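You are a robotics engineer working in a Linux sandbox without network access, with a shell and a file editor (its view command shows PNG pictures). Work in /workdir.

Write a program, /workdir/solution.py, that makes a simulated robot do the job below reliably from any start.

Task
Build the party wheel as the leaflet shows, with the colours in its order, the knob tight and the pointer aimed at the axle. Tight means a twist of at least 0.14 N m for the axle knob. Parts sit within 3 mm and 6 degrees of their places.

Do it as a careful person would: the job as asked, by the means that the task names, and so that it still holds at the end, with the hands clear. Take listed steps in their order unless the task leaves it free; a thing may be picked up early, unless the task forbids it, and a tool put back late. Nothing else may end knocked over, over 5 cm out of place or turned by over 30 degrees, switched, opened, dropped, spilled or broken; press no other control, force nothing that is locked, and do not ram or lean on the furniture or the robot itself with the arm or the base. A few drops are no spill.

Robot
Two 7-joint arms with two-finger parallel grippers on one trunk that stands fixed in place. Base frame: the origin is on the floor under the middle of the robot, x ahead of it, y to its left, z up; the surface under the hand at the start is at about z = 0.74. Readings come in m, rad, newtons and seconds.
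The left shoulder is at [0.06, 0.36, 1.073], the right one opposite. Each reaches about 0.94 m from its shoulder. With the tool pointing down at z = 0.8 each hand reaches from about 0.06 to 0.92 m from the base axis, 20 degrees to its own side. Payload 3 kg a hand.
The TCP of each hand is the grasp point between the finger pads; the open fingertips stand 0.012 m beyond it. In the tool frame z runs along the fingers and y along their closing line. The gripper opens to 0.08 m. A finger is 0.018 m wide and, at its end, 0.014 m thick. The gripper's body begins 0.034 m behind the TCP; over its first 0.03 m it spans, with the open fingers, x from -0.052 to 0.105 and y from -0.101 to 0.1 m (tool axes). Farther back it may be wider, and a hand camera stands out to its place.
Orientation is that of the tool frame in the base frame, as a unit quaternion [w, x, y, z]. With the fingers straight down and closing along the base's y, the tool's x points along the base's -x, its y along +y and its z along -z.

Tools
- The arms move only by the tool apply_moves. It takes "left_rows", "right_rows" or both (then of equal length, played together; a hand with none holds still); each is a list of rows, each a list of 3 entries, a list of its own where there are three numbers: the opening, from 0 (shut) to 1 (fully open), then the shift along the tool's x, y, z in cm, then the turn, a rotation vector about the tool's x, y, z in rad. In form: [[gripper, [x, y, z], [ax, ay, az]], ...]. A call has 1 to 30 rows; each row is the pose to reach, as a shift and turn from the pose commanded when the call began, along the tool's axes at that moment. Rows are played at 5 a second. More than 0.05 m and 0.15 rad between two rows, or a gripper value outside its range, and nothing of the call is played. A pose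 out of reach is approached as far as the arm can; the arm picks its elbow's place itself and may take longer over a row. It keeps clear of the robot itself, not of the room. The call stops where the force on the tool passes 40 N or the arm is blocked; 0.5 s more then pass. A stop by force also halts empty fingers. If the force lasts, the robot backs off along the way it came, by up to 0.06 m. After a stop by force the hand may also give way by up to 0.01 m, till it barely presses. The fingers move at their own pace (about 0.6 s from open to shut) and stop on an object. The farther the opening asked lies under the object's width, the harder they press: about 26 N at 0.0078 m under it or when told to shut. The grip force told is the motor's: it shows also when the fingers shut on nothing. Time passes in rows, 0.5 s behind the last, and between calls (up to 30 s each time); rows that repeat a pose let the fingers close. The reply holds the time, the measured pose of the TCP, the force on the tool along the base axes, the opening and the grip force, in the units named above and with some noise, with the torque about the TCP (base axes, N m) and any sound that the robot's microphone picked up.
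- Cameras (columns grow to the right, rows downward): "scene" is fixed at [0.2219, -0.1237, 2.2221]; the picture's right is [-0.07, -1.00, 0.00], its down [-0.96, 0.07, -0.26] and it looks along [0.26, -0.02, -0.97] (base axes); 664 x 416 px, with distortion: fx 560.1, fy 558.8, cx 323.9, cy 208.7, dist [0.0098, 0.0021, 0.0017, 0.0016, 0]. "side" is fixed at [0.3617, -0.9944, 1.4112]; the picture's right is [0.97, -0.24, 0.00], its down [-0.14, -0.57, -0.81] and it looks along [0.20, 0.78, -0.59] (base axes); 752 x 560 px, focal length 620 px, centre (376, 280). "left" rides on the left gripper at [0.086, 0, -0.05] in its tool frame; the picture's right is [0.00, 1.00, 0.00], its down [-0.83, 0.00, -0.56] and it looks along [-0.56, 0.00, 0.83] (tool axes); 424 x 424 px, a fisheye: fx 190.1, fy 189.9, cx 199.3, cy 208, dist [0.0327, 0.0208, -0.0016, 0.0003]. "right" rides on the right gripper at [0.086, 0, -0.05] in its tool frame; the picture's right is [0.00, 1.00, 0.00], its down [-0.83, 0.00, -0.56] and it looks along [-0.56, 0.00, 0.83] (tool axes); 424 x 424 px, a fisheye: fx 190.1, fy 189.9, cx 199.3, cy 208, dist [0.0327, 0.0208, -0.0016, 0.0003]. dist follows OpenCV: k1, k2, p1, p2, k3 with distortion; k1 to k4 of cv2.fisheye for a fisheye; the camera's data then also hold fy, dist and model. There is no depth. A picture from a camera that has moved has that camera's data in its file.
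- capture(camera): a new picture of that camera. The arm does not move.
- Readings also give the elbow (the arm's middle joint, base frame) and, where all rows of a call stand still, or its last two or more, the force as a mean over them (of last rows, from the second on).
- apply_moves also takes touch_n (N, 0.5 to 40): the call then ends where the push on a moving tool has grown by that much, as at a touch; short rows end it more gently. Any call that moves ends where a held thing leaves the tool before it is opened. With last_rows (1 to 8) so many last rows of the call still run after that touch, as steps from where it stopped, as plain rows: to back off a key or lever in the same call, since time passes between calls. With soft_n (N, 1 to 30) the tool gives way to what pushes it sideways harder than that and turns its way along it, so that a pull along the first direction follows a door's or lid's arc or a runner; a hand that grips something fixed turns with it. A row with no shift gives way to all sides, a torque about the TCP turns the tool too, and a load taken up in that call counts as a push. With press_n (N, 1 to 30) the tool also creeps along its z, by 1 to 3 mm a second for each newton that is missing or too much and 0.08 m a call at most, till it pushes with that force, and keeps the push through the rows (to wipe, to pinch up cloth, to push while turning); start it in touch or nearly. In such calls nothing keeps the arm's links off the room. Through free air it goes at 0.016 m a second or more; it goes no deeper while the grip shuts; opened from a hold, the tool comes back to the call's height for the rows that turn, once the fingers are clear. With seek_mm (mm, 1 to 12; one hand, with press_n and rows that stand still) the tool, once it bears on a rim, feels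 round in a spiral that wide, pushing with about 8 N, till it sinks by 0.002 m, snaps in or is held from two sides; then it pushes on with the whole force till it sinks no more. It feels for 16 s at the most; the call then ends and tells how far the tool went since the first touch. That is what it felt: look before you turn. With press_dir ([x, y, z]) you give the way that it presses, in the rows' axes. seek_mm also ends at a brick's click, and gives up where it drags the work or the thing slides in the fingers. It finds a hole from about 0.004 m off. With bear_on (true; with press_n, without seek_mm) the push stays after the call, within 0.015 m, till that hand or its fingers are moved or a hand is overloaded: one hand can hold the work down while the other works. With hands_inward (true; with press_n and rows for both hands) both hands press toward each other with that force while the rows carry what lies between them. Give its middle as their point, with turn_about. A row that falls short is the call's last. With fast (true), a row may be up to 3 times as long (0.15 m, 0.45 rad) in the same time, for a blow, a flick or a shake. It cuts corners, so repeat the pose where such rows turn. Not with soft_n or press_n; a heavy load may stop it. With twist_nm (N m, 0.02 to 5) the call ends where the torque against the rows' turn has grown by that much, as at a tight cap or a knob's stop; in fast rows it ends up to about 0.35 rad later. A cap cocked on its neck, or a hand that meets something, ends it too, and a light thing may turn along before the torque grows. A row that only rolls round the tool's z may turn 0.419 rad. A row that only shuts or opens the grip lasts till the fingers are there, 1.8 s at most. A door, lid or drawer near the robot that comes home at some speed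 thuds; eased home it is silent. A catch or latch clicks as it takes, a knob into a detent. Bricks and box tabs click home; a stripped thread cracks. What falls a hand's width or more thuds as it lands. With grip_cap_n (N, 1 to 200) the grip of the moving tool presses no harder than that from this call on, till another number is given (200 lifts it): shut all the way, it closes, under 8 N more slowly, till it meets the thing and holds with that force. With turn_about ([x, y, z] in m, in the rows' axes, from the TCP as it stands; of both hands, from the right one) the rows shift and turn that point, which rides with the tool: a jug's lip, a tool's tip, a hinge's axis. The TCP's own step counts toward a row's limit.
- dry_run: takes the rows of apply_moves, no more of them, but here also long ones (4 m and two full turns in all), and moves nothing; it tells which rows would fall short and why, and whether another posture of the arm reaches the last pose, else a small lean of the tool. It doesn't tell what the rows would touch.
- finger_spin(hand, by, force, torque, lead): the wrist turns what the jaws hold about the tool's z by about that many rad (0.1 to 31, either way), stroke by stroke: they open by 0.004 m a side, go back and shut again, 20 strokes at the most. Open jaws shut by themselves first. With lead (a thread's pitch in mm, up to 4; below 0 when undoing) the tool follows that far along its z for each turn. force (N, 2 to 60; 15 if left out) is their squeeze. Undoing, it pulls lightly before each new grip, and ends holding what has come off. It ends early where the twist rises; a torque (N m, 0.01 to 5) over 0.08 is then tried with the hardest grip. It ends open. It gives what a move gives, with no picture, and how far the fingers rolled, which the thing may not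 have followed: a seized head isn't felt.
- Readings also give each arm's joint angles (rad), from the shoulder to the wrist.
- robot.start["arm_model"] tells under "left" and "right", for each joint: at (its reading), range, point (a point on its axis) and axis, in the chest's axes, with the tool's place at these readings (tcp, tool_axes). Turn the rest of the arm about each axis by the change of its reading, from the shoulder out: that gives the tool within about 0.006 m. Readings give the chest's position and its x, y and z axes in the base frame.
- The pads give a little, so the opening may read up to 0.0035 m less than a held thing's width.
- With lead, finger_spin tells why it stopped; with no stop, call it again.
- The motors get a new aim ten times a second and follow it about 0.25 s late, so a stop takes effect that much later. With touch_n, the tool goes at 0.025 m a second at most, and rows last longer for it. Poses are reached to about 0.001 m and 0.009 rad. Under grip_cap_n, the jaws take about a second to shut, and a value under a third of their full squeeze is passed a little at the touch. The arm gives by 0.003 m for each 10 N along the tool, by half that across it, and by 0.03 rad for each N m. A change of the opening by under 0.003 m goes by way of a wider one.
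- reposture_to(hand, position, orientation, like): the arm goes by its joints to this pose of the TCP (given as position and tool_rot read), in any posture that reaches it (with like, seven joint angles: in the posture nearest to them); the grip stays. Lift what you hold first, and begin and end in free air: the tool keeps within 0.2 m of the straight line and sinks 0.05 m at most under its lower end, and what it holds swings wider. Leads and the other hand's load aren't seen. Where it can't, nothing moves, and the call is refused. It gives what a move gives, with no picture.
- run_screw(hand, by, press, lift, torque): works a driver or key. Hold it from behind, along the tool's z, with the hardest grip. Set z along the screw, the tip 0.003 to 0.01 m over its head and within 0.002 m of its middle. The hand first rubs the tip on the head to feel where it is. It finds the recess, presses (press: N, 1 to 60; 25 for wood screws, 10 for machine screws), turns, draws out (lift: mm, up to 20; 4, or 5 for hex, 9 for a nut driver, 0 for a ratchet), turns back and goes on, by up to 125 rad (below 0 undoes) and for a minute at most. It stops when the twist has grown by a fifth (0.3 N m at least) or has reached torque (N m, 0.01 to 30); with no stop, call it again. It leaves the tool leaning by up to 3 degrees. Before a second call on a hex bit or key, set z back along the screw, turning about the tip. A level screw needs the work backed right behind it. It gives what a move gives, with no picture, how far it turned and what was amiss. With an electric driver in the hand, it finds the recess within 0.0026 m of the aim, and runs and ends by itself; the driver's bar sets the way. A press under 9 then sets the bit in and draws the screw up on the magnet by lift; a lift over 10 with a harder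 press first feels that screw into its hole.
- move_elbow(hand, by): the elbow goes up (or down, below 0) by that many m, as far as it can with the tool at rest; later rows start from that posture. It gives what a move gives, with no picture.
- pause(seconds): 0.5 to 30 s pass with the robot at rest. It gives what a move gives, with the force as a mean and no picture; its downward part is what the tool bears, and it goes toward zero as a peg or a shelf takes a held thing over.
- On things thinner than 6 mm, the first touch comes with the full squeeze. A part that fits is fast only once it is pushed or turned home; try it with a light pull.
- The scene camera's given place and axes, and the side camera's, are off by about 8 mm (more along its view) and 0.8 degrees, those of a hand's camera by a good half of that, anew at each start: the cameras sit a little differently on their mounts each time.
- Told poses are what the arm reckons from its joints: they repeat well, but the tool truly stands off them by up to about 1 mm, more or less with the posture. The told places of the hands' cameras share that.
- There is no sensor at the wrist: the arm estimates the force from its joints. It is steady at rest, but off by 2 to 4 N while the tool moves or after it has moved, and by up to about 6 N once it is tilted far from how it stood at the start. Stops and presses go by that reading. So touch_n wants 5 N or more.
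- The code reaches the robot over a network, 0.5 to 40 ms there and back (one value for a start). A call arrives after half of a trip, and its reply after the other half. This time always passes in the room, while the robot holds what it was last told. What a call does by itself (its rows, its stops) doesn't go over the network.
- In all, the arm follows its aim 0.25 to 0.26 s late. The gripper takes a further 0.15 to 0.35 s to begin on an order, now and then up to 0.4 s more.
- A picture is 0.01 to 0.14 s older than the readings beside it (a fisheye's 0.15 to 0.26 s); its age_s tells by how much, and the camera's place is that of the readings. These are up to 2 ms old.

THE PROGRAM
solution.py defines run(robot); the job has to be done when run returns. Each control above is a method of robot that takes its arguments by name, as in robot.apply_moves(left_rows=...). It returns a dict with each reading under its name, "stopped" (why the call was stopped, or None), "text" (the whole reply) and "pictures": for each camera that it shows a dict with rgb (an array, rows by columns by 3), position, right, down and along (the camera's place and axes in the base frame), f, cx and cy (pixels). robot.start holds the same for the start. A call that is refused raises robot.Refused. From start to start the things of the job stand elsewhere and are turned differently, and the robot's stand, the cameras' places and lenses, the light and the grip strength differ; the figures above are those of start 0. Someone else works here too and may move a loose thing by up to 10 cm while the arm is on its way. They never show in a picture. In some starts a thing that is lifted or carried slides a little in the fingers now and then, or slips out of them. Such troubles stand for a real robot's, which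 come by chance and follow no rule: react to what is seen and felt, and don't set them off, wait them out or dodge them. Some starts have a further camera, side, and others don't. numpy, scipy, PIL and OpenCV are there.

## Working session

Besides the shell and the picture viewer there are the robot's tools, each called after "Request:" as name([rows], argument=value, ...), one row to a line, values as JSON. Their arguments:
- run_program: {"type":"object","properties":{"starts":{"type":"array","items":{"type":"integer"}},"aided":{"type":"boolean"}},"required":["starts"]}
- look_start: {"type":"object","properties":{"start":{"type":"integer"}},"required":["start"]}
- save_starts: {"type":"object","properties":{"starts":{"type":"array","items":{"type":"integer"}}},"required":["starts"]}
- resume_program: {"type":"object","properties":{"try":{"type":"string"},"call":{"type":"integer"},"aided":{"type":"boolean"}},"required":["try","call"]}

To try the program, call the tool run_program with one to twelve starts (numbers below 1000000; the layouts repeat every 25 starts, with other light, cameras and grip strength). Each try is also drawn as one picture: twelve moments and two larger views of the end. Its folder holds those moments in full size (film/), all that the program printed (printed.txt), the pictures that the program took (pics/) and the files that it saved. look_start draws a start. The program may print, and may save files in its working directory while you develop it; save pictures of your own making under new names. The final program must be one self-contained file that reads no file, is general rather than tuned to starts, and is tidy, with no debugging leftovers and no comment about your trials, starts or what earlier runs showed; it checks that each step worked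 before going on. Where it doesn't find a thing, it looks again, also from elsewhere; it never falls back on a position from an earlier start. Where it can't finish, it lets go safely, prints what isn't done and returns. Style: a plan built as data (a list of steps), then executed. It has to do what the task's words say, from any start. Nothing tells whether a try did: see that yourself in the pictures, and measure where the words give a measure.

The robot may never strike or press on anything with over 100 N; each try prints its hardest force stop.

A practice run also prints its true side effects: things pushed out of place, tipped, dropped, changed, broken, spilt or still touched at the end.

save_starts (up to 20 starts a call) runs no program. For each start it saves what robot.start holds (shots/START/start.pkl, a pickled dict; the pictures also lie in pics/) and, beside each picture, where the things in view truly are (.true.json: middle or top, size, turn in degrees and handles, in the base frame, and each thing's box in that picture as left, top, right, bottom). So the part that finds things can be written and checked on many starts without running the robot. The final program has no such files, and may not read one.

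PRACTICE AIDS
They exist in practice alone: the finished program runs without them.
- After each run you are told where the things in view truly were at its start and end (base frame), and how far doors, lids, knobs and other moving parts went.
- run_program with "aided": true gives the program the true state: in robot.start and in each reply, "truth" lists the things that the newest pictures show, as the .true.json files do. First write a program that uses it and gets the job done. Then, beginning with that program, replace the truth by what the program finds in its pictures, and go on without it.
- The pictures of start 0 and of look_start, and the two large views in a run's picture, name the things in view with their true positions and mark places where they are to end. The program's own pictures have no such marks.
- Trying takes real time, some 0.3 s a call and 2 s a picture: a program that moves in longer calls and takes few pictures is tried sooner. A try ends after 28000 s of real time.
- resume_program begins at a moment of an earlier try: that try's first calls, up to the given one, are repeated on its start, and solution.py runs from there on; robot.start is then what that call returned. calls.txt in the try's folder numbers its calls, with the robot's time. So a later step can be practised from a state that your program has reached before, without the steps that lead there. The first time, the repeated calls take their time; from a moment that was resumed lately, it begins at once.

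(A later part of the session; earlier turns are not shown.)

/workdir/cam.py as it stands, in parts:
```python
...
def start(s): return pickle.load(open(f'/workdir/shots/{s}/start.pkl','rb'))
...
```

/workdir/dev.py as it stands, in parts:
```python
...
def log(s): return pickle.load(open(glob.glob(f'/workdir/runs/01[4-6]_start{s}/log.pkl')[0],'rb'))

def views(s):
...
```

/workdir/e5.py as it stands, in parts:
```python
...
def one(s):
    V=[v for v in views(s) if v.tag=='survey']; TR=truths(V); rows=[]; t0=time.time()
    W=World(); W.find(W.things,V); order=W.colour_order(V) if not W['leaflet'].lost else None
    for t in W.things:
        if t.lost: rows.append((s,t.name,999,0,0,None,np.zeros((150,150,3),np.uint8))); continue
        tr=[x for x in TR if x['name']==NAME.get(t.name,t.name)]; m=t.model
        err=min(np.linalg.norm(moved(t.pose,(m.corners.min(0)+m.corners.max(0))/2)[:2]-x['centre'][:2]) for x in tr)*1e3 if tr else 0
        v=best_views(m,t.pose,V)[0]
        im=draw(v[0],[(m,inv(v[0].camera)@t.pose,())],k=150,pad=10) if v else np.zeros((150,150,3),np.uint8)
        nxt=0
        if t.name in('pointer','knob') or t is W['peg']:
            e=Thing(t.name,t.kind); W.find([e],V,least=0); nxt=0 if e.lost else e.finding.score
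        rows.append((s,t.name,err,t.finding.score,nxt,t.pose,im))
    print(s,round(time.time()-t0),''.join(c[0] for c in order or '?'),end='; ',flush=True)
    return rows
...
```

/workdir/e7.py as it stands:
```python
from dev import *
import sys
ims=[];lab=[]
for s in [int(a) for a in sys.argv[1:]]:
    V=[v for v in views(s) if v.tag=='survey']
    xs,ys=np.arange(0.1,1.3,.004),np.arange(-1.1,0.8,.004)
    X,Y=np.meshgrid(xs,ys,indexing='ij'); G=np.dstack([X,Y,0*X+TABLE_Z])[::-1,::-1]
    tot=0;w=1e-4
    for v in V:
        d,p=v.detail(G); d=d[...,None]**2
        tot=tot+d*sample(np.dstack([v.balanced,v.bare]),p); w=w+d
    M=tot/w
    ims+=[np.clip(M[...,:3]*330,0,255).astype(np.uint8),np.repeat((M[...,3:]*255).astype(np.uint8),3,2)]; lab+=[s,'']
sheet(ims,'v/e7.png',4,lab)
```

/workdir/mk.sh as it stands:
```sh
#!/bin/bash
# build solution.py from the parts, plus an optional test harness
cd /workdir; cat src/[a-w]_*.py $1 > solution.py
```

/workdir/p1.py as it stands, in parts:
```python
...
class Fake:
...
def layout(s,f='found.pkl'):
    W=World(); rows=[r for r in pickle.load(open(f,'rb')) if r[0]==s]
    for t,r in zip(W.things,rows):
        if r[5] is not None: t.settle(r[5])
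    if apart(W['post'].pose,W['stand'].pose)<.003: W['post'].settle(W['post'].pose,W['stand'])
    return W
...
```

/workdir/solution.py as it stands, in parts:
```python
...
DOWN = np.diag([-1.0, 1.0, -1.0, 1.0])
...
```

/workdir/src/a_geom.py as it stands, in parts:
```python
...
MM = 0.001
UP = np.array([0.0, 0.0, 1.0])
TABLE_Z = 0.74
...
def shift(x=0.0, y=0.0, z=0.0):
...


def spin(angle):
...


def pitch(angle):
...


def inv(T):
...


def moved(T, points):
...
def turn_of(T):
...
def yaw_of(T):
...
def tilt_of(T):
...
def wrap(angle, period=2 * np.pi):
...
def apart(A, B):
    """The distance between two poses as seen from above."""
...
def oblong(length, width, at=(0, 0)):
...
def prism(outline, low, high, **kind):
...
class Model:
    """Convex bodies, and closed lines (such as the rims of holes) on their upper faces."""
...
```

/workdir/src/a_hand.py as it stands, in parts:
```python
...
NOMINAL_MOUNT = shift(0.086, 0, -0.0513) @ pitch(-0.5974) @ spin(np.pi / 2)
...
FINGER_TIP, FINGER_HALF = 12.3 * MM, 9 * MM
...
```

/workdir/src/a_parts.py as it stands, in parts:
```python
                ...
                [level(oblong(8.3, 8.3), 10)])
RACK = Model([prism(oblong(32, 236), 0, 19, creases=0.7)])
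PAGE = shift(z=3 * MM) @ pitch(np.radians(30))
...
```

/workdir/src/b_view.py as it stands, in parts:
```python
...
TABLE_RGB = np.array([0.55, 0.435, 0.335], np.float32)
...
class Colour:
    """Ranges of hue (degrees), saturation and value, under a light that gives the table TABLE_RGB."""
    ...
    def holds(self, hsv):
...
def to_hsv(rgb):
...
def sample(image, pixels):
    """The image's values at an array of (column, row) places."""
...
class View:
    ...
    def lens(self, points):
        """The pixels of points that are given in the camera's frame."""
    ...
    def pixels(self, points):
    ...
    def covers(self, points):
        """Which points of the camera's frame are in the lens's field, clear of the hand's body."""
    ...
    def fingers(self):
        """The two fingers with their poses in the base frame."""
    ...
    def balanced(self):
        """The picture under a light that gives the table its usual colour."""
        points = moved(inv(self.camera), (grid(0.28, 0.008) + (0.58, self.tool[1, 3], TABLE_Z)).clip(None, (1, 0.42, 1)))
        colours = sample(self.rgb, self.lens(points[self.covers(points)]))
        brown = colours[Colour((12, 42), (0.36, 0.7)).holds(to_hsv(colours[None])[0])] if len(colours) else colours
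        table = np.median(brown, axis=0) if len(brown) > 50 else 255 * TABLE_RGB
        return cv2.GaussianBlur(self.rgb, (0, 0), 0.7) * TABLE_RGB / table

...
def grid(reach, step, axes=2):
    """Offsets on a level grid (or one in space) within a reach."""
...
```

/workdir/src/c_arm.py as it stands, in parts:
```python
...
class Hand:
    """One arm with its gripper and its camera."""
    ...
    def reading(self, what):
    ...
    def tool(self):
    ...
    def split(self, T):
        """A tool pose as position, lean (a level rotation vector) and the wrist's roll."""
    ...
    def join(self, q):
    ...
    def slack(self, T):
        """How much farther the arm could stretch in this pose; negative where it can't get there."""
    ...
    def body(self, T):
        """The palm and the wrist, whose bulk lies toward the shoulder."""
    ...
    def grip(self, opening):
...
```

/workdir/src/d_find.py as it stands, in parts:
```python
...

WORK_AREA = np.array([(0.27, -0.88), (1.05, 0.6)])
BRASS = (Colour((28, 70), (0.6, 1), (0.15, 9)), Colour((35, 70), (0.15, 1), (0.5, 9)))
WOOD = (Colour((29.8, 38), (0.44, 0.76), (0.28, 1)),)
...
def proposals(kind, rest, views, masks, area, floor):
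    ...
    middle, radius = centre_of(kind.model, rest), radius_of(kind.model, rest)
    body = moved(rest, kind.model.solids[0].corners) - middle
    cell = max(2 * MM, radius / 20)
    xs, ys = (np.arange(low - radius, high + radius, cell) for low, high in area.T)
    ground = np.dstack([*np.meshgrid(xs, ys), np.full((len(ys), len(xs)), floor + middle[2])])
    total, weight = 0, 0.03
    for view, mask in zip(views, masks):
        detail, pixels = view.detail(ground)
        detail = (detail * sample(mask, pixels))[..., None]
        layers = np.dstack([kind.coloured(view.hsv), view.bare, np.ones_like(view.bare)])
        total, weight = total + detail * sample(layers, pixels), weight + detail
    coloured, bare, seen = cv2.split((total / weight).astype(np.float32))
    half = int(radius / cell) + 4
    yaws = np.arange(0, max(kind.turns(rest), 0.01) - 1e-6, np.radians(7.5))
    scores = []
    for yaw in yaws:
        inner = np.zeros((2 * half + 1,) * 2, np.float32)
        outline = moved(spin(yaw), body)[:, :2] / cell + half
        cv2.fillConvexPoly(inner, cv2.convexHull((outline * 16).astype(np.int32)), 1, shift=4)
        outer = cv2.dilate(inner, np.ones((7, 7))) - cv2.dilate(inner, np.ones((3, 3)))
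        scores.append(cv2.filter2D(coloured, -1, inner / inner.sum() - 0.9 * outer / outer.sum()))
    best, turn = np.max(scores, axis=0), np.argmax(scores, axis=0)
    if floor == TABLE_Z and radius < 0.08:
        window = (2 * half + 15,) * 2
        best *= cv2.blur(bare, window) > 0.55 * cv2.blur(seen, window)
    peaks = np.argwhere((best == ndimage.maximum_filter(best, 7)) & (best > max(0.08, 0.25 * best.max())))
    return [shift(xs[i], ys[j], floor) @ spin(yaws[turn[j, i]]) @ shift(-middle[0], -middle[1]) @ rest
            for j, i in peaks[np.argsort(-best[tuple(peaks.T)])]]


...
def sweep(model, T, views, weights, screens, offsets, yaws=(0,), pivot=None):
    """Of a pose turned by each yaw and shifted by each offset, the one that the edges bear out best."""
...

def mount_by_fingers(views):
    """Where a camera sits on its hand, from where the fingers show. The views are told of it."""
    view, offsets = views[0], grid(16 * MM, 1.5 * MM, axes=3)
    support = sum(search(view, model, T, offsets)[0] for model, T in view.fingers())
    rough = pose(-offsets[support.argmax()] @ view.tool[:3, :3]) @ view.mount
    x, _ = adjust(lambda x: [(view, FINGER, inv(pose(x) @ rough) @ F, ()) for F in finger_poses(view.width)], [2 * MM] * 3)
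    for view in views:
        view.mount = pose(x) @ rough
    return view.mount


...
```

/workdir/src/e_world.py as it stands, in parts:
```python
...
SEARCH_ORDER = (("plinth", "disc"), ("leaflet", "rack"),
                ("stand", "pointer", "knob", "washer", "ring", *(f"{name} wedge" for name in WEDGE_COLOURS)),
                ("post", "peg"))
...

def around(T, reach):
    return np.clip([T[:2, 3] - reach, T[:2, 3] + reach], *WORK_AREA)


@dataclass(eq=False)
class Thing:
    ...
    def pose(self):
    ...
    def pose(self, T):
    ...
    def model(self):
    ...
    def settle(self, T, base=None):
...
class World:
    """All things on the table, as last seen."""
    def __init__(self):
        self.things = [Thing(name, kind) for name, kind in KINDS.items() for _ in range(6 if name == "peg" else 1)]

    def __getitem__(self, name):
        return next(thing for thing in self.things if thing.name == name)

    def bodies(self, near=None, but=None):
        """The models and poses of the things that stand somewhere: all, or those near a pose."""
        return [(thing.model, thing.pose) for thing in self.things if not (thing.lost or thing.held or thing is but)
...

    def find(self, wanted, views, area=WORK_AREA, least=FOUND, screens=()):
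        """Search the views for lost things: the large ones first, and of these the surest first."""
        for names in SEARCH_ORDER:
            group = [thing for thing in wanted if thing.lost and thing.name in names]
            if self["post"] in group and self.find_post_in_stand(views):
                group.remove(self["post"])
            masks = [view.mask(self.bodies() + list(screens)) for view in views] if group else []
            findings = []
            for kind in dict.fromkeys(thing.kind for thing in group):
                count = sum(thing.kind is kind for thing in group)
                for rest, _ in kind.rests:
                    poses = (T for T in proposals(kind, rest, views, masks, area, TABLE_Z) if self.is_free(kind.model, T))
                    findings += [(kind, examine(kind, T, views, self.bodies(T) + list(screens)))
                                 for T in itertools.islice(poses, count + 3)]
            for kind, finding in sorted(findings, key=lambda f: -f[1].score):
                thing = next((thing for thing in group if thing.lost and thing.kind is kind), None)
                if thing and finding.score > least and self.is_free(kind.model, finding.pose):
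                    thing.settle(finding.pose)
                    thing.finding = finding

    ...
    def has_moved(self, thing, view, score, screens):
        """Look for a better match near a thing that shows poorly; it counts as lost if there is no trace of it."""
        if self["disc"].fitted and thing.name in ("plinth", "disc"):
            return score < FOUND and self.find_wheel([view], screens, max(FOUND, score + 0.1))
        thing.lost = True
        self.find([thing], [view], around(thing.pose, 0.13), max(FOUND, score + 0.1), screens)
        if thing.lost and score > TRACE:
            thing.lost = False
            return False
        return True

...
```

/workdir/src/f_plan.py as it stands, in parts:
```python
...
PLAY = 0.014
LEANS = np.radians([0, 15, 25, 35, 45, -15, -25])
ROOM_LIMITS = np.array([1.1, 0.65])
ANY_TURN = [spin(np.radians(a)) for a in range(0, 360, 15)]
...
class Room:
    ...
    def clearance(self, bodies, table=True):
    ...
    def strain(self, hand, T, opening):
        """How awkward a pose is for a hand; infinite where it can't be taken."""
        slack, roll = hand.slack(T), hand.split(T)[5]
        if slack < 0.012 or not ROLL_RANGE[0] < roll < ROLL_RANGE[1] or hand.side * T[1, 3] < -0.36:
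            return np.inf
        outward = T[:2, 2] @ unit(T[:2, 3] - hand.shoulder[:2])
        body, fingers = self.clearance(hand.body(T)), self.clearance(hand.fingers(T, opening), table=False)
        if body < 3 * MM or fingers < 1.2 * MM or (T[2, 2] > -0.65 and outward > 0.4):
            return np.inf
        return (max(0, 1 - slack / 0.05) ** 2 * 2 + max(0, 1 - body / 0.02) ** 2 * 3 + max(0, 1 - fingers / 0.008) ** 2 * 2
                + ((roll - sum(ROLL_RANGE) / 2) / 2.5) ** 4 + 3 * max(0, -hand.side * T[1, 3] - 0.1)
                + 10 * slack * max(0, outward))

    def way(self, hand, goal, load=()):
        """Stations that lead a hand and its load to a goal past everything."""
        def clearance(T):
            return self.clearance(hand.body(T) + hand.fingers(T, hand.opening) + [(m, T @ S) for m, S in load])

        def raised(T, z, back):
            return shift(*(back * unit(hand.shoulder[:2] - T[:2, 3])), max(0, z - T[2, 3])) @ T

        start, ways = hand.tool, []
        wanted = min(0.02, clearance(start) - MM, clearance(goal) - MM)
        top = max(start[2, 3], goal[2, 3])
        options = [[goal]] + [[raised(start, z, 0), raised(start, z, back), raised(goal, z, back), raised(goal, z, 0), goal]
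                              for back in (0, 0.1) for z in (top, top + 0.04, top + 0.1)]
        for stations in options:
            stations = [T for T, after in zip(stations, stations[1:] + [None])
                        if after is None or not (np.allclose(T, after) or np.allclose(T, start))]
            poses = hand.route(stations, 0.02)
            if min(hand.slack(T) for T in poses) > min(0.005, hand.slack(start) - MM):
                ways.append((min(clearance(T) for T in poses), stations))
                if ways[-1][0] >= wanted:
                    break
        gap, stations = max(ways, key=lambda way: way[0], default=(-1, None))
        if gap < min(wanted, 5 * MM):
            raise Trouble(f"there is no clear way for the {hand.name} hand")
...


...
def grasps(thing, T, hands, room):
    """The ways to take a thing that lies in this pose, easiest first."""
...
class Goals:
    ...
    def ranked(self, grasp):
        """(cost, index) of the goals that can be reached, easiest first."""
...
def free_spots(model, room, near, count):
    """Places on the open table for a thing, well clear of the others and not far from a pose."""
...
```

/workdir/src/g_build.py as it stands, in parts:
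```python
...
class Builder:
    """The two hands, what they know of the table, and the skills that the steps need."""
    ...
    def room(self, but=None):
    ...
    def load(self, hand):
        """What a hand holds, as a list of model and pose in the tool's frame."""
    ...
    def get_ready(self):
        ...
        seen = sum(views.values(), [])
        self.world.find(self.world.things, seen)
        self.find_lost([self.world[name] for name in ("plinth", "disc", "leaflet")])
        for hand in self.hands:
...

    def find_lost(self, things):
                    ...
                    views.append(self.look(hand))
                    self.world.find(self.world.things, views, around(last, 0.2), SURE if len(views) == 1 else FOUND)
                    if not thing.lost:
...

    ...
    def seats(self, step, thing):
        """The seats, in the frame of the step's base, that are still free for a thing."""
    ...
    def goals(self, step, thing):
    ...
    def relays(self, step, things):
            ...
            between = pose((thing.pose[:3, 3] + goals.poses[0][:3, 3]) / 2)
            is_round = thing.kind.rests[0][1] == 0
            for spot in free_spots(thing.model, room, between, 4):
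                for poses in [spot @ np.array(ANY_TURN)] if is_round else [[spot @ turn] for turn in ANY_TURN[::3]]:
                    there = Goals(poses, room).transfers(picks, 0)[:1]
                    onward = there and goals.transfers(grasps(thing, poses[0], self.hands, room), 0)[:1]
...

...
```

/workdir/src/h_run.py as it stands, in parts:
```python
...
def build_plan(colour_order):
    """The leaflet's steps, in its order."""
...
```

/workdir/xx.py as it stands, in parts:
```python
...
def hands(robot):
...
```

View /workdir/start0/pics/000_scene.png

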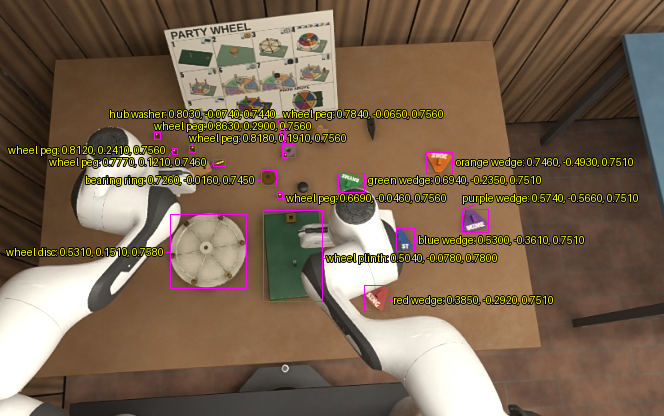

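```bash
cd /workdir && export OMP_NUM_THREADS=1; cat > e9.py <<'EOF'
from dev import *
import sys
for s in (104,121,100):
    V=[v for v in views(s) if v.tag=='survey']
    for v in V[:3]+V[5:6]:
        points = moved(inv(v.camera), (grid(0.28, 0.008) + (0.58, v.tool[1, 3], TABLE_Z)).clip(None, (1, 0.42, 1)))
        c = sample(v.rgb, v.lens(points[v.covers(points)])); h=to_hsv(c[None])[0]
        br=Colour((12, 42), (0.36, 0.7)).holds(h)
        print(s,v.cam,len(c),br.sum(),np.median(c[br],0),np.percentile(h[(abs(h[:,0]-28)<12)&(h[:,1]>.2),1],[5,25,50,75,95]).round(2))
# walls by plane sweep
for s in (101,116,123,111,117,104):
    V=[v for v in views(s) if v.tag=='survey']
    def ncc(a,b,P):
        A,B=(sample(v.rgb.sum(2),v.pixels(P)) for v in (a,b)); ok=a.covers(moved(inv(a.camera),P))&b.covers(moved(inv(b.camera),P))
        A=A-cv2.blur(A,(15,15)); B=B-cv2.blur(B,(15,15))
        return (A*B)[ok].sum()/np.sqrt((A*A)[ok].sum()*(B*B)[ok].sum()+1e-9) if ok.sum()>300 else 0
    X,Z=np.meshgrid(np.arange(.6,1.3,.004),np.arange(.45,.85,.004)); Ys=np.arange(.5,1.1,.005)
    sc=[ncc(V[2],V[3],np.dstack([X,0*X+y,Z]))+ncc(V[1],V[2],np.dstack([X,0*X+y,Z])) for y in Ys]
    Y,Z=np.meshgrid(np.arange(-.8,-.35,.004),np.arange(.7,.9,.004)); Xs=np.arange(1.1,1.7,.005)
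    sx=[ncc(V[6],V[7],np.dstack([0*Y+x,Y,Z]))+ncc(V[7],V[8],np.dstack([0*Y+x,Y,Z])) for x in Xs]
    print(s,'wall y',Ys[np.argmax(sc)].round(3),np.round(max(sc),2),'wall x',Xs[np.argmax(sx)].round(3),np.round(max(sx),2),[tuple(v.tool[:2,3].round(2)) for v in V] if s==101 else '')
EOF
python e9.py
```

```text
104 left 3849 0 [nan nan nan] [0.29 0.5  0.55 0.57 0.64]
104 left 1792 0 [nan nan nan] [0.48 0.52 0.54 0.57 0.64]
104 left 1764 0 [nan nan nan] [0.5  0.53 0.54 0.56 0.6 ]
104 right 1690 0 [nan nan nan] [0.5  0.53 0.54 0.56 0.59]
121 left 3768 0 [nan nan nan] [0.29 0.5  0.54 0.56 0.61]
121 left 1625 0 [nan nan nan] [0.48 0.52 0.54 0.56 0.63]
121 left 1563 0 [nan nan nan] [0.47 0.52 0.53 0.55 0.63]
121 right 1727 0 [nan nan nan] [0.48 0.52 0.53 0.56 0.59]
100 left 3784 0 [nan nan nan] [0.37 0.43 0.46 0.48 0.57]
100 left 1662 0 [nan nan nan] [0.39 0.42 0.45 0.47 0.57]
100 left 1624 0 [nan nan nan] [0.4  0.43 0.44 0.46 0.48]
100 left 3800 0 [nan nan nan] [0.38 0.45 0.46 0.48 0.5 ]
101 wall y 0.67 1.02 wall x 1.365 0.15 [(np.float64(0.5), np.float64(0.13)), (np.float64(0.76), np.float64(0.13)), (np.float64(0.78), np.float64(0.39)), (np.float64(0.75), np.float64(0.57)), (np.float64(0.73), np.float64(0.57)), (np.float64(0.5), np.float64(0.39)), (np.float64(0.5), np.float64(-0.13)), (np.float64(0.76), np.float64(-0.13)), (np.float64(0.78), np.float64(-0.39)), (np.float64(0.74), np.float64(-0.65)), (np.float64(0.5), np.float64(-0.65)), (np.float64(0.5), np.float64(-0.39))]
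116 wall y 0.67 0.79 wall x 1.17 0.86 
123 wall y 0.67 0.85 wall x 1.225 1.14 
111 wall y 0.87 0.67 wall x 1.17 0.72 
117 wall y 0.82 0.69 wall x 1.215 1.06 
104 wall y 0.51 0.55 wall x 1.17 0.96 
numpy/_core/fromnumeric.py:3860: RuntimeWarning: Mean of empty slice.
  return _methods._mean(a, axis=axis, dtype=dtype,
numpy/_core/_methods.py:136: RuntimeWarning: invalid value encountered in divide
  ret = um.true_divide(
```

```bash
cd /workdir && export OMP_NUM_THREADS=1; python - <<'EOF'
import re
def sub(f,a,b,n=1):
    s=open(f).read(); assert a in s,(f,a); open(f,'w').write(s.replace(a,b) if n==0 else s.replace(a,b,n))
sub('src/b_view.py',"colours = sample(self.rgb, self.lens(points[self.covers(points)]))","colours = sample(self.rgb, self.lens(points[self.covers(points)])) / 255")
sub('src/b_view.py',"if len(brown) > 50 else 255 * TABLE_RGB","if len(brown) > 50 else TABLE_RGB")
sub('src/b_view.py',"cv2.GaussianBlur(self.rgb, (0, 0), 0.7) * TABLE_RGB / table","cv2.GaussianBlur(self.rgb / 255, (0, 0), 0.7) * TABLE_RGB / table")
sub('src/b_view.py',"Colour((12, 42), (0.36, 0.7))","Colour((12, 42), (0.34, 0.7))")
sub('src/a_parts.py',"RACK = Model(","TABLE = Model([prism(oblong(850, 1300), -1, 0)], spacing=10)\nRACK = Model(")
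sub('src/d_find.py',"WORK_AREA = np.array([(0.27, -0.88), (1.05, 0.6)])\n","")
sub('src/d_find.py',"""        layers = np.dstack([kind.coloured(view.hsv), view.bare, np.ones_like(view.bare)])
        total, weight = total + detail * sample(layers, pixels), weight + detail
    coloured, bare, seen = cv2.split((total / weight).astype(np.float32))
""","""        total, weight = total + detail * sample(kind.coloured(view.hsv).astype(np.float32), pixels), weight + detail
    coloured = (total / weight).astype(np.float32)
""")
sub('src/d_find.py',"detail = (detail * sample(mask, pixels))[..., None]","detail = detail * sample(mask, pixels)")
sub('src/d_find.py',"""    if floor == TABLE_Z and radius < 0.08:
        window = (2 * half + 15,) * 2
        best *= cv2.blur(bare, window) > 0.55 * cv2.blur(seen, window)
""","""    best *= ((ground[..., :2] > area[0]) & (ground[..., :2] < area[1])).all(2)
""")
sub('src/d_find.py',"def mount_by_fingers(",'''def find_table(views):
    """The low and high corner of the table's top, less a narrow border."""
    slides = np.outer(np.arange(-0.2, 0.2, 0.002), (0, 1, 0))
    T = sweep(TABLE, shift(0.7, -0.1, TABLE_Z), views, np.ones(len(views)), [], slides)
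    return T[:2, 3] + np.outer((-1, 1), TABLE.corners.max(0)[:2] - 0.015)


def mount_by_fingers(''')
sub('src/e_world.py','''def around(T, reach):
    return np.clip([T[:2, 3] - reach, T[:2, 3] + reach], *WORK_AREA)


''','')
sub('src/e_world.py',"""else 1)]

""","""else 1)]
        self.table = None

    def around(self, T, reach):
        return np.clip([T[:2, 3] - reach, T[:2, 3] + reach], *self.table)

""")
sub('src/e_world.py',"area=WORK_AREA, least","area=None, least")
sub('src/e_world.py',"        for names in SEARCH_ORDER:\n","        area = self.table if area is None else area\n        for names in SEARCH_ORDER:\n")
sub('src/e_world.py',"around(thing.pose, 0.13)","self.around(thing.pose, 0.13)")
sub('src/g_build.py',"around(last, 0.2)","self.world.around(last, 0.2)")
sub('src/g_build.py',"        self.world.find(self.world.things, seen)\n","        self.world.table = find_table(seen)\n        self.world.find(self.world.things, seen)\n")
sub('e5.py',"W=World(); ","W=World(); W.table=find_table(V); ")
sub('e5.py',"print(s,round(time.time()-t0),","print(s,round(time.time()-t0),W.table[1,1].round(2),")
EOF
cat > sub.py <<'EOF'
def sub(f,a,b,n=1):
    f=f if '/' in f or f.startswith(('e5','p1','x','dev')) else 'src/'+f
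    s=open(f).read(); assert a in s,(f,a); open(f,'w').write(s.replace(a,b) if n==0 else s.replace(a,b,n))
EOF
python - <<'EOF'
from dev import *
for s in range(100,125):
    V=[v for v in views(s) if v.tag=='survey']; t=time.time(); print(s,find_table(V)[1].round(3)+.015,round(time.time()-t,1),end=';')
EOF
python e7.py 104 112 118 121 124 100 122 105
cat > p2.py <<'EOF'
from p1 import *
s=int(sys.argv[1]); name=sys.argv[2]
R=Fake(); B=Builder(R); W=B.world=layout(s,'found0.pkl')
plan=build_plan(['blue','orange','green','purple','red','yellow'])
for st in plan:
    if name in st.seats: break
    for t in W.things:
        if t.name in st.seats:
            S,b=B.seats(st,t); t.settle(b.pose@S[0],b); t.fitted=True
for t in W.things:
    if t.name==name:
        P=grasps(t,t.pose,B.hands,B.room(t)); G=B.goals(st,t)
        print(t.pose[:3,3],np.degrees([yaw_of(t.pose),tilt_of(t.pose)]),len(P),'goal',G.poses[0][:3,3])
        for g in P[:6]: print('  ',g.hand.name,round(g.cost,2),g.hand.split(t.pose@g.grip),G.ranked(g)[:2])
        if name=='pointer':
          for g in P[:2]:
            T=G.poses[0]@g.grip; h=g.hand; print(h.slack(T),h.split(T),G.room.clearance(h.body(T)),G.room.clearance(h.fingers(T,g.opening),False))
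EOF
python p2.py 101 pointer; python p2.py 100 peg
```

```text
100 [1.125 0.6  ] 0.0;101 [1.125 0.45 ] 0.0;102 [1.125 0.748] 0.0;103 [1.125 0.548] 0.0;104 [1.125 0.55 ] 0.0;105 [1.125 0.604] 0.0;106 [1.125 0.548] 0.0;107 [1.125 0.55 ] 0.0;108 [1.125 0.498] 0.0;109 [1.125 0.55 ] 0.0;110 [1.125 0.55 ] 0.0;111 [1.125 0.648] 0.0;112 [1.125 0.6  ] 0.0;113 [1.125 0.598] 0.0;114 [1.125 0.648] 0.0;115 [1.125 0.6  ] 0.0;116 [1.125 0.448] 0.0;117 [1.125 0.6  ] 0.0;118 [1.125 0.5  ] 0.0;119 [1.125 0.55 ] 0.0;120 [1.125 0.502] 0.0;121 [1.125 0.648] 0.0;122 [1.125 0.6  ] 0.0;123 [1.125 0.45 ] 0.0;124 [1.125 0.548] 0.0;[ 0.884 -0.528  0.74 ] [29.425  0.   ] 0 goal [ 0.356 -0.122  0.815]
[0.814 0.241 0.74 ] [0. 0.] 85 goal [ 0.565 -0.076  0.777]
   left 0.19 [ 0.814  0.241  0.767  0.    -0.     0.891] [(np.float64(0.11785815778078038), 43), (np.float64(0.11790747113162922), 61)]
   left 0.19 [ 0.814  0.241  0.767  0.    -0.     0.629] [(np.float64(0.11785815778078038), 42), (np.float64(0.11790747113162922), 60)]
   left 0.19 [ 0.814  0.241  0.767  0.    -0.     1.153] [(np.float64(0.11785815778078038), 44), (np.float64(0.11790747113162922), 62)]
   left 0.19 [ 0.814  0.241  0.767  0.    -0.     0.367] [(np.float64(0.11785815778078038), 41), (np.float64(0.11790747113162922), 59)]
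   left 0.2 [ 0.814  0.241  0.767  0.    -0.     0.105] [(np.float64(0.11785815778078038), 40), (np.float64(0.11790747113162922), 58)]
   left 0.21 [ 0.814  0.241  0.767  0.    -0.    -0.156] [(np.float64(0.11785815778078038), 39), (np.float64(0.11790747113162922), 57)]
[0.865 0.29  0.74 ] [0. 0.] 29 goal [ 0.565 -0.076  0.777]
   left 1.1 [ 0.865  0.29   0.769 -0.068 -0.253  0.176] [(np.float64(2.2260038464093093), 75), (np.float64(2.231320560268312), 16)]
   left 1.11 [ 0.865  0.29   0.769  0.    -0.262 -0.086] [(np.float64(2.2260038464093093), 74), (np.float64(2.231320560268312), 15)]
   left 1.16 [ 0.865  0.29   0.769 -0.131 -0.227  0.438] [(np.float64(2.2260038464093093), 76), (np.float64(2.231320560268312), 17)]
   left 1.33 [ 0.865  0.29   0.769 -0.185 -0.185  0.699] [(np.float64(2.2260038464093093), 77), (np.float64(2.231320560268312), 18)]
   left 1.52 [ 0.865  0.29   0.769 -0.    -0.262  3.056] [(np.float64(0.37963393323630307), 89), (np.float64(0.37969440029285956), 7)]
   left 1.54 [ 0.865  0.29   0.769  0.068 -0.253 -0.348] [(np.float64(2.2260038464093093), 73), (np.float64(2.231320560268312), 14)]
[ 0.67  -0.045  0.74 ] [0. 0.] 202 goal [ 0.565 -0.076  0.777]
   right 0.08 [ 0.67  -0.045  0.767  0.    -0.     0.571] [(np.float64(0.11783517237700611), 105), (np.float64(0.11783590895820972), 45)]
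   right 0.08 [ 0.67  -0.045  0.767  0.    -0.     0.832] [(np.float64(0.11783517237700611), 104), (np.float64(0.11783590895820972), 44)]
   right 0.08 [ 0.67  -0.045  0.767  0.    -0.     0.309] [(np.float64(0.11783517237700611), 106), (np.float64(0.11783590895820972), 46)]
   left 0.08 [ 0.67  -0.045  0.767  0.    -0.     1.247] [(np.float64(0.11785815778078038), 46), (np.float64(0.11790747113162922), 64)]
   right 0.08 [ 0.67  -0.045  0.767  0.    -0.     0.047] [(np.float64(0.11783517237700611), 107), (np.float64(0.11783590895820972), 47)]
   left 0.08 [ 0.67  -0.045  0.767  0.    -0.     0.199] [(np.float64(0.11785815778078038), 42), (np.float64(0.11790747113162922), 60)]
[0.82  0.191 0.74 ] [0. 0.] 57 goal [ 0.565 -0.076  0.777]
   left 0.69 [ 0.82   0.191  0.767  0.    -0.     0.567] [(np.float64(0.11785815778078038), 42), (np.float64(0.11790747113162922), 60)]
   left 0.69 [ 0.82   0.191  0.767  0.    -0.     0.305] [(np.float64(0.11785815778078038), 41), (np.float64(0.11790747113162922), 59)]
   left 0.7 [ 0.82   0.191  0.767  0.    -0.     0.043] [(np.float64(0.11785815778078038), 40), (np.float64(0.11790747113162922), 58)]
   left 0.71 [ 0.82   0.191  0.767  0.    -0.    -0.219] [(np.float64(0.11785815778078038), 39), (np.float64(0.11790747113162922), 57)]
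   left 0.75 [ 0.82   0.191  0.767  0.    -0.    -0.481] [(np.float64(0.11785815778078038), 38), (np.float64(0.11790747113162922), 56)]
   left 0.75 [ 0.82   0.191  0.769  0.185 -0.185  2.137] [(np.float64(0.37963393323630973), 86), (np.float64(0.3796944002928596), 4)]
[ 0.784 -0.065  0.74 ] [0. 0.] 76 goal [ 0.565 -0.076  0.777]
   right 0.83 [ 0.784 -0.065  0.769 -0.131 -0.227  2.231] [(np.float64(0.3796337069162729), 19), (np.float64(0.3796345601761622), 99)]
   right 0.88 [ 0.784 -0.065  0.769 -0.185 -0.185  1.969] [(np.float64(0.3796337069162729), 20), (np.float64(0.3796345601761622), 100)]
   right 0.95 [ 0.784 -0.065  0.767  0.    -0.     0.66 ] [(np.float64(0.11783517237700611), 105), (np.float64(0.11783590895820972), 45)]
   right 0.95 [ 0.784 -0.065  0.767  0.    -0.     0.922] [(np.float64(0.11783517237700611), 104), (np.float64(0.11783590895820972), 44)]
   right 0.95 [ 0.784 -0.065  0.767  0.    -0.     1.183] [(np.float64(0.11783517237700611), 103), (np.float64(0.11783590895820972), 43)]
   right 0.96 [ 0.784 -0.065  0.769 -0.068 -0.253  2.492] [(np.float64(0.3796337069162729), 18), (np.float64(0.3796345601761622), 98)]
[0.77  0.137 0.746] [-61.77  90.  ] 2 goal [ 0.565 -0.076  0.777]
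   left 0.26 [ 0.783  0.113  0.754 -0.    -0.     0.749] []
   left 2.0 [ 0.783  0.113  0.756 -0.231 -0.124  0.749] []
```

View /workdir/v/e7.png

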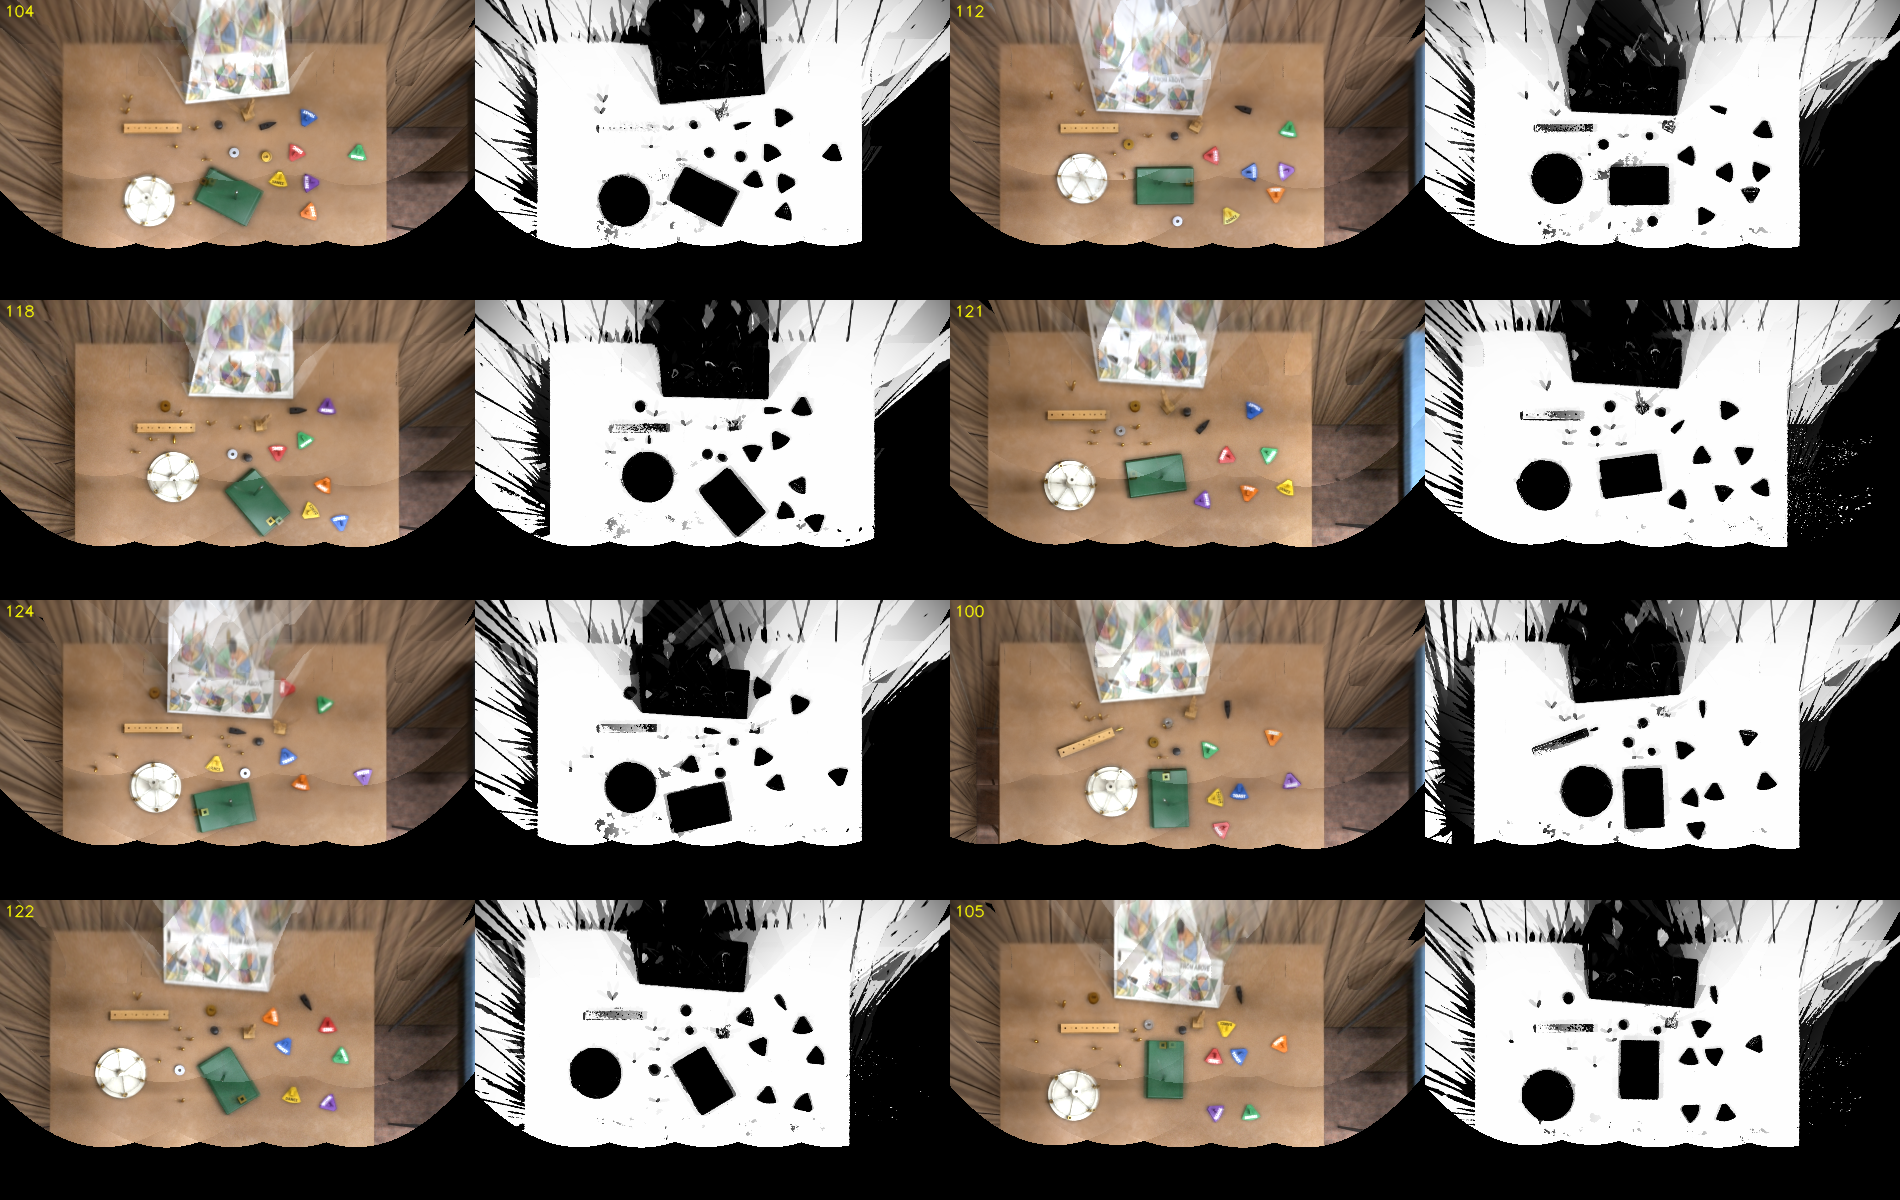

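```bash
cd /workdir && export OMP_NUM_THREADS=1; cat > p3.py <<'EOF'
from p1 import *
s=int(sys.argv[1]); name=sys.argv[2]
R=Fake(); B=Builder(R); W=B.world=layout(s,'found0.pkl')
t=W[name]; T=t.pose; room=B.room(t); point,widths=GRIPS[t.model]
point, floor = moved(T, np.array(point) * MM), moved(T, t.model.corners)[:, 2].min()
for turn in widths:
  for lean in np.radians([0,15,25,35,45,-10,-15,-20,-25,-30]):
    closing = (T @ spin(np.radians(turn)))[:3, 1]
    depth = FINGER_TIP * np.cos(lean) + FINGER_HALF * abs(np.sin(lean))
    tool = (shift(point[0], point[1], depth + max(point[2] - FINGER_TIP, floor + 1.5 * MM))@ spin(np.arctan2(-closing[0], closing[1])) @ DOWN @ pitch(lean))
    h=B.hands[int(point[1]<0)]
    print(turn,round(np.degrees(lean)),'slack %.3f roll %.2f body %.3f fing %.3f'%(h.slack(tool),h.split(tool)[5],room.clearance(h.body(tool)),room.clearance(h.fingers(tool,.034),False)))
EOF
python p3.py 101 pointer; python - <<'EOF'
import pickle,numpy as np
s=pickle.load(open('/workdir/shots/0/start.pkl','rb'))
np.set_printoptions(suppress=True,precision=4,linewidth=200)
for h in ('left','right'):
    for k,v in s['arm_model'][h].items(): print(h,k,np.array(v).round(4).tolist())
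EOF
(python e5.py > e5.txt 2>&1 &)
```

```text
0 0 slack -0.042 roll 0.71 body 0.030 fing 0.030
0 15 slack -0.083 roll 0.71 body 0.030 fing 0.030
0 25 slack -0.113 roll 0.71 body 0.030 fing 0.030
0 35 slack -0.144 roll 0.71 body 0.024 fing 0.030
0 45 slack -0.174 roll 0.71 body -0.002 fing 0.030
0 -10 slack -0.018 roll 0.71 body 0.030 fing 0.030
0 -15 slack -0.008 roll 0.71 body 0.030 fing 0.030
0 -20 slack 0.001 roll 0.71 body 0.020 fing 0.030
0 -25 slack 0.009 roll 0.71 body 0.010 fing 0.030
0 -30 slack 0.016 roll 0.71 body 0.001 fing 0.030
180 0 slack -0.042 roll 3.86 body 0.030 fing 0.030
180 15 slack -0.008 roll 3.86 body 0.030 fing 0.030
180 25 slack 0.009 roll 3.86 body 0.030 fing 0.030
180 35 slack 0.022 roll 3.86 body 0.024 fing 0.030
180 45 slack 0.030 roll 3.86 body 0.012 fing 0.030
180 -10 slack -0.069 roll 3.86 body 0.030 fing 0.030
180 -15 slack -0.083 roll 3.86 body 0.030 fing 0.030
180 -20 slack -0.098 roll 3.86 body 0.020 fing 0.030
180 -25 slack -0.113 roll 3.86 body 0.010 fing 0.030
180 -30 slack -0.128 roll 3.86 body 0.001 fing 0.030
left at [0.1751, 0.0539, 0.0916, 2.0628, -0.0061, 1.0247, 0.2704]
left range [[-2.8623, 2.8623], [-1.7279, 1.7279], [-2.8623, 2.8623], [0.1047, 3.0369], [-2.8623, 2.8623], [-0.576, 3.1241], [-3.6477, 2.0769]]
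left point [[0.06, 0.36, 0.0], [0.06, 0.36, 0.0], [0.0768, 0.357, 0.3155], [0.1563, 0.3353, 0.3111], [0.514, 0.237, 0.1823], [0.514, 0.237, 0.1823], [0.5989, 0.2136, 0.0753]]
left axis [[0.0, 0.0, -1.0], [0.1741, 0.9847, 0.0], [-0.0531, 0.0094, -0.9985], [0.2634, 0.9647, -0.0049], [-0.8239, 0.2276, 0.5191], [0.2665, 0.9638, 0.0004], [-0.0005, -0.0002, 1.0]]Traceback (most recent call last):
  File "<stdin>", line 5, in <module>
numpy._core._exceptions._UFuncOutputCastingError: Cannot cast ufunc 'multiply' output from dtype('float64') to dtype('bool') with casting rule 'same_kind'
```

```bash
cd /workdir && df -h . | tail -1; du -sh runs; ls runs/013_start10 runs/013_start10/pics | head -40; cat runs/013_start10/pics/*right.json | head -c 900; echo; head -20 runs/013_start10/calls.txt; python - <<'EOF'
from dev import *
L=log(110); print(L[0].keys()); print(L[0]['truth'][0])
EOF
```

```text
/dev/vda        252G  2.3G   79G   3% /
700M	runs
runs/013_start10:
calls.txt
film
film.png
log.pkl
pics
printed.txt
solution.py

runs/013_start10/pics:
150_right.json
150_right.png
158_right.json
158_right.png
162_right.json
162_right.png
166_right.json
166_right.png
171_right.json
171_right.png
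175_right.json
175_right.png
178_right.json
178_right.png
182_right.json
182_right.png
189_right.json
189_right.png
192_right.json
192_right.png
194_right.json
194_right.png
196_right.json
196_right.png
200_right.json
200_right.png
204_right.json
204_right.png
208_right.json
208_right.png
{"position": [0.4401, -0.2014, 0.9432], "right": [-0.5764, 0.817, -0.0126], "down": [0.6741, 0.4842, 0.5579], "along": [0.4618, 0.3131, -0.8299], "f": 190.1, "cx": 199.3, "cy": 208.0, "fy": 189.9, "dist": [0.0327, 0.0208, -0.0016, 0.0003], "model": "fisheye", "age_s": 0.223}{"position": [0.4381, -0.1962, 0.8825], "right": [-0.5138, 0.8579, -0.0039], "down": [0.7099, 0.4278, 0.5595], "along": [0.4817, 0.2847, -0.8288], "f": 190.1, "cx": 199.3, "cy": 208.0, "fy": 189.9, "dist": [0.0327, 0.0208, -0.0016, 0.0003], "model": "fisheye", "age_s": 0.199}{"position": [0.4315, -0.182, 0.8826], "right": [-0.347, 0.9379, -0.0003], "down": [0.7781, 0.288, 0.5582], "along": [0.5236, 0.1936, -0.8297], "f": 190.1, "cx": 199.3, "cy": 208.0, "fy": 189.9, "dist": [0.0327, 0.0208, -0.0016, 0.0003], "model": "fisheye", "age_s": 0.198}{"position": [0.427, -0.1666, 0.8827], "right": [-0.1695, 0.9855, -0.0103], 
1 1.9 s apply_moves
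2 4.2 s apply_moves
3 5.2 s apply_moves
4 6.8 s apply_moves
5 8.1 s apply_moves
6 8.1 s capture
7 9.5 s apply_moves
8 10.2 s apply_moves
9 10.2 s capture
10 11.4 s apply_moves
11 11.4 s capture
12 17.1 s apply_moves
13 17.2 s capture
14 18.1 s apply_moves
15 18.1 s capture
16 19.3 s apply_moves
17 20.4 s apply_moves
18 20.4 s capture
19 20.4 s capture
20 23.0 s apply_moves
dict_keys(['position', 'right', 'down', 'along', 'f', 'cx', 'cy', 'fy', 'dist', 'model', 'age_s', 'rgb', 'cam', 'width', 'tag', 'truth', 'tool', 'moved'])
{'name': 'wheel plinth', 'centre': [0.484, -0.144, 0.78], 'size': [0.231, 0.15, 0.081], 'yaw': 165.0, 'tilt': 0, 'foot_top_z': [0.74, 0.821]}
```

```bash
cd /workdir && export OMP_NUM_THREADS=1; cat > xlog.py <<'EOF'


# ================================================================ practice logging
import pickle, traceback, builtins
np.set_printoptions(suppress=True,precision=1,linewidth=220)
DET=open('detail.txt','w'); LOOKS=[]; ST=dict(n=0,t=0,truth=[],pic=None,B=None)
NAME={'plinth':'wheel plinth','disc':'wheel disc','ring':'bearing ring','washer':'hub washer','peg':'wheel peg'}
def note(*a): builtins.print(f"[{ST['n']} {ST['t']:.0f}s]",*a,file=DET,flush=True)
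def print(*a): builtins.print(f"[{ST['n']} {ST['t']:.0f}s]",*a); note('PRINT',*a)
_call=Hand.call
def call(self,control,**k):
    if control!='dry_run': ST['n']+=1
    r=_call(self,control,**k); ST['t']=r.get('time',ST['t'])
    if 'truth' in r: ST['truth']=r['truth']
    if control=='capture': ST['pic']=r['pictures'][self.name]
    elif control=='dry_run':
        if 'fall short' in r['text']: note('    dry',r['text'][:260].replace('\n',' | '))
    else:
        rows=k.get(self.name+'_rows',[]); extra=[l for l in r['text'].split('\n') if not l.startswith(('left_','right_','chest','time','stops so far','left joints','right joints'))]
        note('    ',self.name[0],control if control!='apply_moves' else len(rows),{a:b for a,b in k.items() if 'rows' not in a and a!='hand'} or '',1000*(self.tool[:3,3]-TABLE_Z*UP),'F',self.reading('contact_force'),'w %.1f'%(1000*self.width),'q',np.degrees(self.reading('joint angles')).round().astype(int),' | '.join(extra)[:300])
    return r
Hand.call=call
def mid(t,T): return moved(T,(t.model.corners.min(0)+t.model.corners.max(0))/2)
def verr(t,T=None):
    T=t.pose if T is None else T
    c=[x for x in ST['truth'] if x['name']==NAME.get(t.name,t.name)]
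    if not c: return ''
    x=min(c,key=lambda x:np.linalg.norm(mid(t,T)-x['centre'])); return f"err{1000*(mid(t,T)-x['centre'])} tilt {x['tilt']}"
def snap(W): return [(t.name,None if t.place is None else t.pose.copy(),t.lost,t.held,t.fitted,t.base and t.base.name) for t in W.things]
_hl=Hand.look
def hl(self):
    v=_hl(self); B=ST['B']; g=B.grasp
    LOOKS.append(dict(ST['pic'],n=ST['n'],cam=self.name,width=self.width,mount=self.mount,truth=ST['truth'],world=snap(B.world),table=B.world.table,held=g and (g.thing.name,g.hand.name,g.grip.copy())))
    return v
Hand.look=hl
def wrapm(cls,name,after=None,before=None):
    f=getattr(cls,name)
    def g(self,*a,**k):
        b=before(self,*a,**k) if before else None
        r=f(self,*a,**k)
        if after: after(self,r,b,*a,**k)
        return r
    setattr(cls,name,g)
def after_look(B,v,b,hand,exact=()):
    ch=[]
    for t,o in zip(B.world.things,b):
        if t.place is None or o[1] is None or t.held: continue
        d=apart(t.pose,o[1])
        if t in exact or (d>0.003 and t.base is None) or t.lost!=o[2]: ch.append(f"{t.name} s{SC.get(t,-1):.2f} d{1000*d:.1f}/{np.degrees(wrap(yaw_of(t.pose)-yaw_of(o[1]))):.1f}{' LOST' if t.lost else ''} {verr(t)}")
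        if d>0.02 and t.base is None: print('moved',t.name,round(1000*d),verr(t))
    note('  look',hand.name,'; '.join(ch))
SC={}
_ex=World.track
def track(self,view,exact=(),screens=()):
    SC.clear(); global examine
    e=examine
    def ex(kind,T,*a,**k):
        r=e(kind,T,*a,**k)
        for t in self.things:
            if t.kind is kind and t.place is not None and np.allclose(t.pose,T): SC.setdefault(t,r.score)
        return r
    examine=ex
    try: return _ex(self,view,exact,screens)
    finally: examine=e
World.track=track
wrapm(Builder,'look',after_look,lambda B,*a,**k: snap(B.world))
wrapm(Builder,'choose',lambda B,g,b,*a: note('CHOOSE',g.thing.name,g.hand.name,'at',1000*g.thing.pose[:2,3],'lean %.0f roll %.0f cost %.1f slack %.3f'%(np.degrees(np.arcsin((g.thing.pose@g.grip)[2,0])),np.degrees(g.hand.split(g.thing.pose@g.grip)[5]),g.cost,g.hand.slack(g.thing.pose@g.grip)),'RELAY' if g.relay is not None else ''))
def after_hold(B,r,b,*a):
    g=B.grasp; D=b@inv(g.grip); D=inv(b)@g.grip; A,C=inv(b),inv(g.grip); m=g.thing.model.solids[0].middle
    note('  hold',1000*(moved(C,m)-moved(A,m)),np.degrees(turn_of(C@inv(A))),verr(g.thing,g.hand.tool@C))
wrapm(Builder,'measure_hold',after_hold,lambda B,*a: B.grasp.grip.copy())
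wrapm(Builder,'sits',lambda B,r,b,t,*a: note('  SITS',t.name,r,'%.2f'%B.finding.score,1000*(B.finding.pose-t.pose)[:3,3],verr(t)))
wrapm(Builder,'insert',lambda B,r,b,*a: note('  insert',r))
def after_ready(B,r,b):
    note('ready',r,[(h.name,1000*(inv(NOMINAL_MOUNT)@h.mount)[:3,3],np.degrees(turn_of(inv(NOMINAL_MOUNT)@h.mount)).round(2).tolist()) for h in B.hands],'lost',[t.name for t in B.world.things if t.lost])
wrapm(Builder,'get_ready',after_ready)
wrapm(Builder,'__init__',lambda B,*a: ST.update(B=B))
_run=run
def run(robot):
    t0=time.process_time()
    try: _run(robot)
    except Exception:
        print(traceback.format_exc()[-1200:])
    finally:
        print('cpu',round(time.process_time()-t0)); pickle.dump(LOOKS,open('looks.pkl','wb'))
EOF
python - <<'EOF'
from sub import sub
sub('f_plan.py',"LEANS = np.radians([0, 15, 25, 35, 45, -15, -25])","LEANS = np.radians([0, 15, 25, 35, 45, -15, -26])")
sub('f_plan.py',"if slack < 0.012 or","if slack < 0.005 or")
sub('f_plan.py',"> min(0.005, hand.slack(start) - MM)","> min(0.003, hand.slack(start) - MM)")
sub('g_build.py',"""            is_round = thing.kind.rests[0][1] == 0
            for spot in free_spots(thing.model, room, between, 4):
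                for poses in [spot @ np.array(ANY_TURN)] if is_round else [[spot @ turn] for turn in ANY_TURN[::3]]:
""","""            for spot, (rest, turns) in itertools.product(free_spots(thing.model, room, between, 4), thing.kind.rests):
                for poses in [[spot @ turn @ rest] for turn in ANY_TURN[::3]] if turns else [spot @ np.array(ANY_TURN)]:
""")
EOF
./mk.sh xlog.py; python -c "import solution"; rm -f detail.txt; cat e5.txt
```

```text
101 36 0.44 bogpry; 100 36 0.59 bogpry; 102 40 0.73 bogpry; 
```

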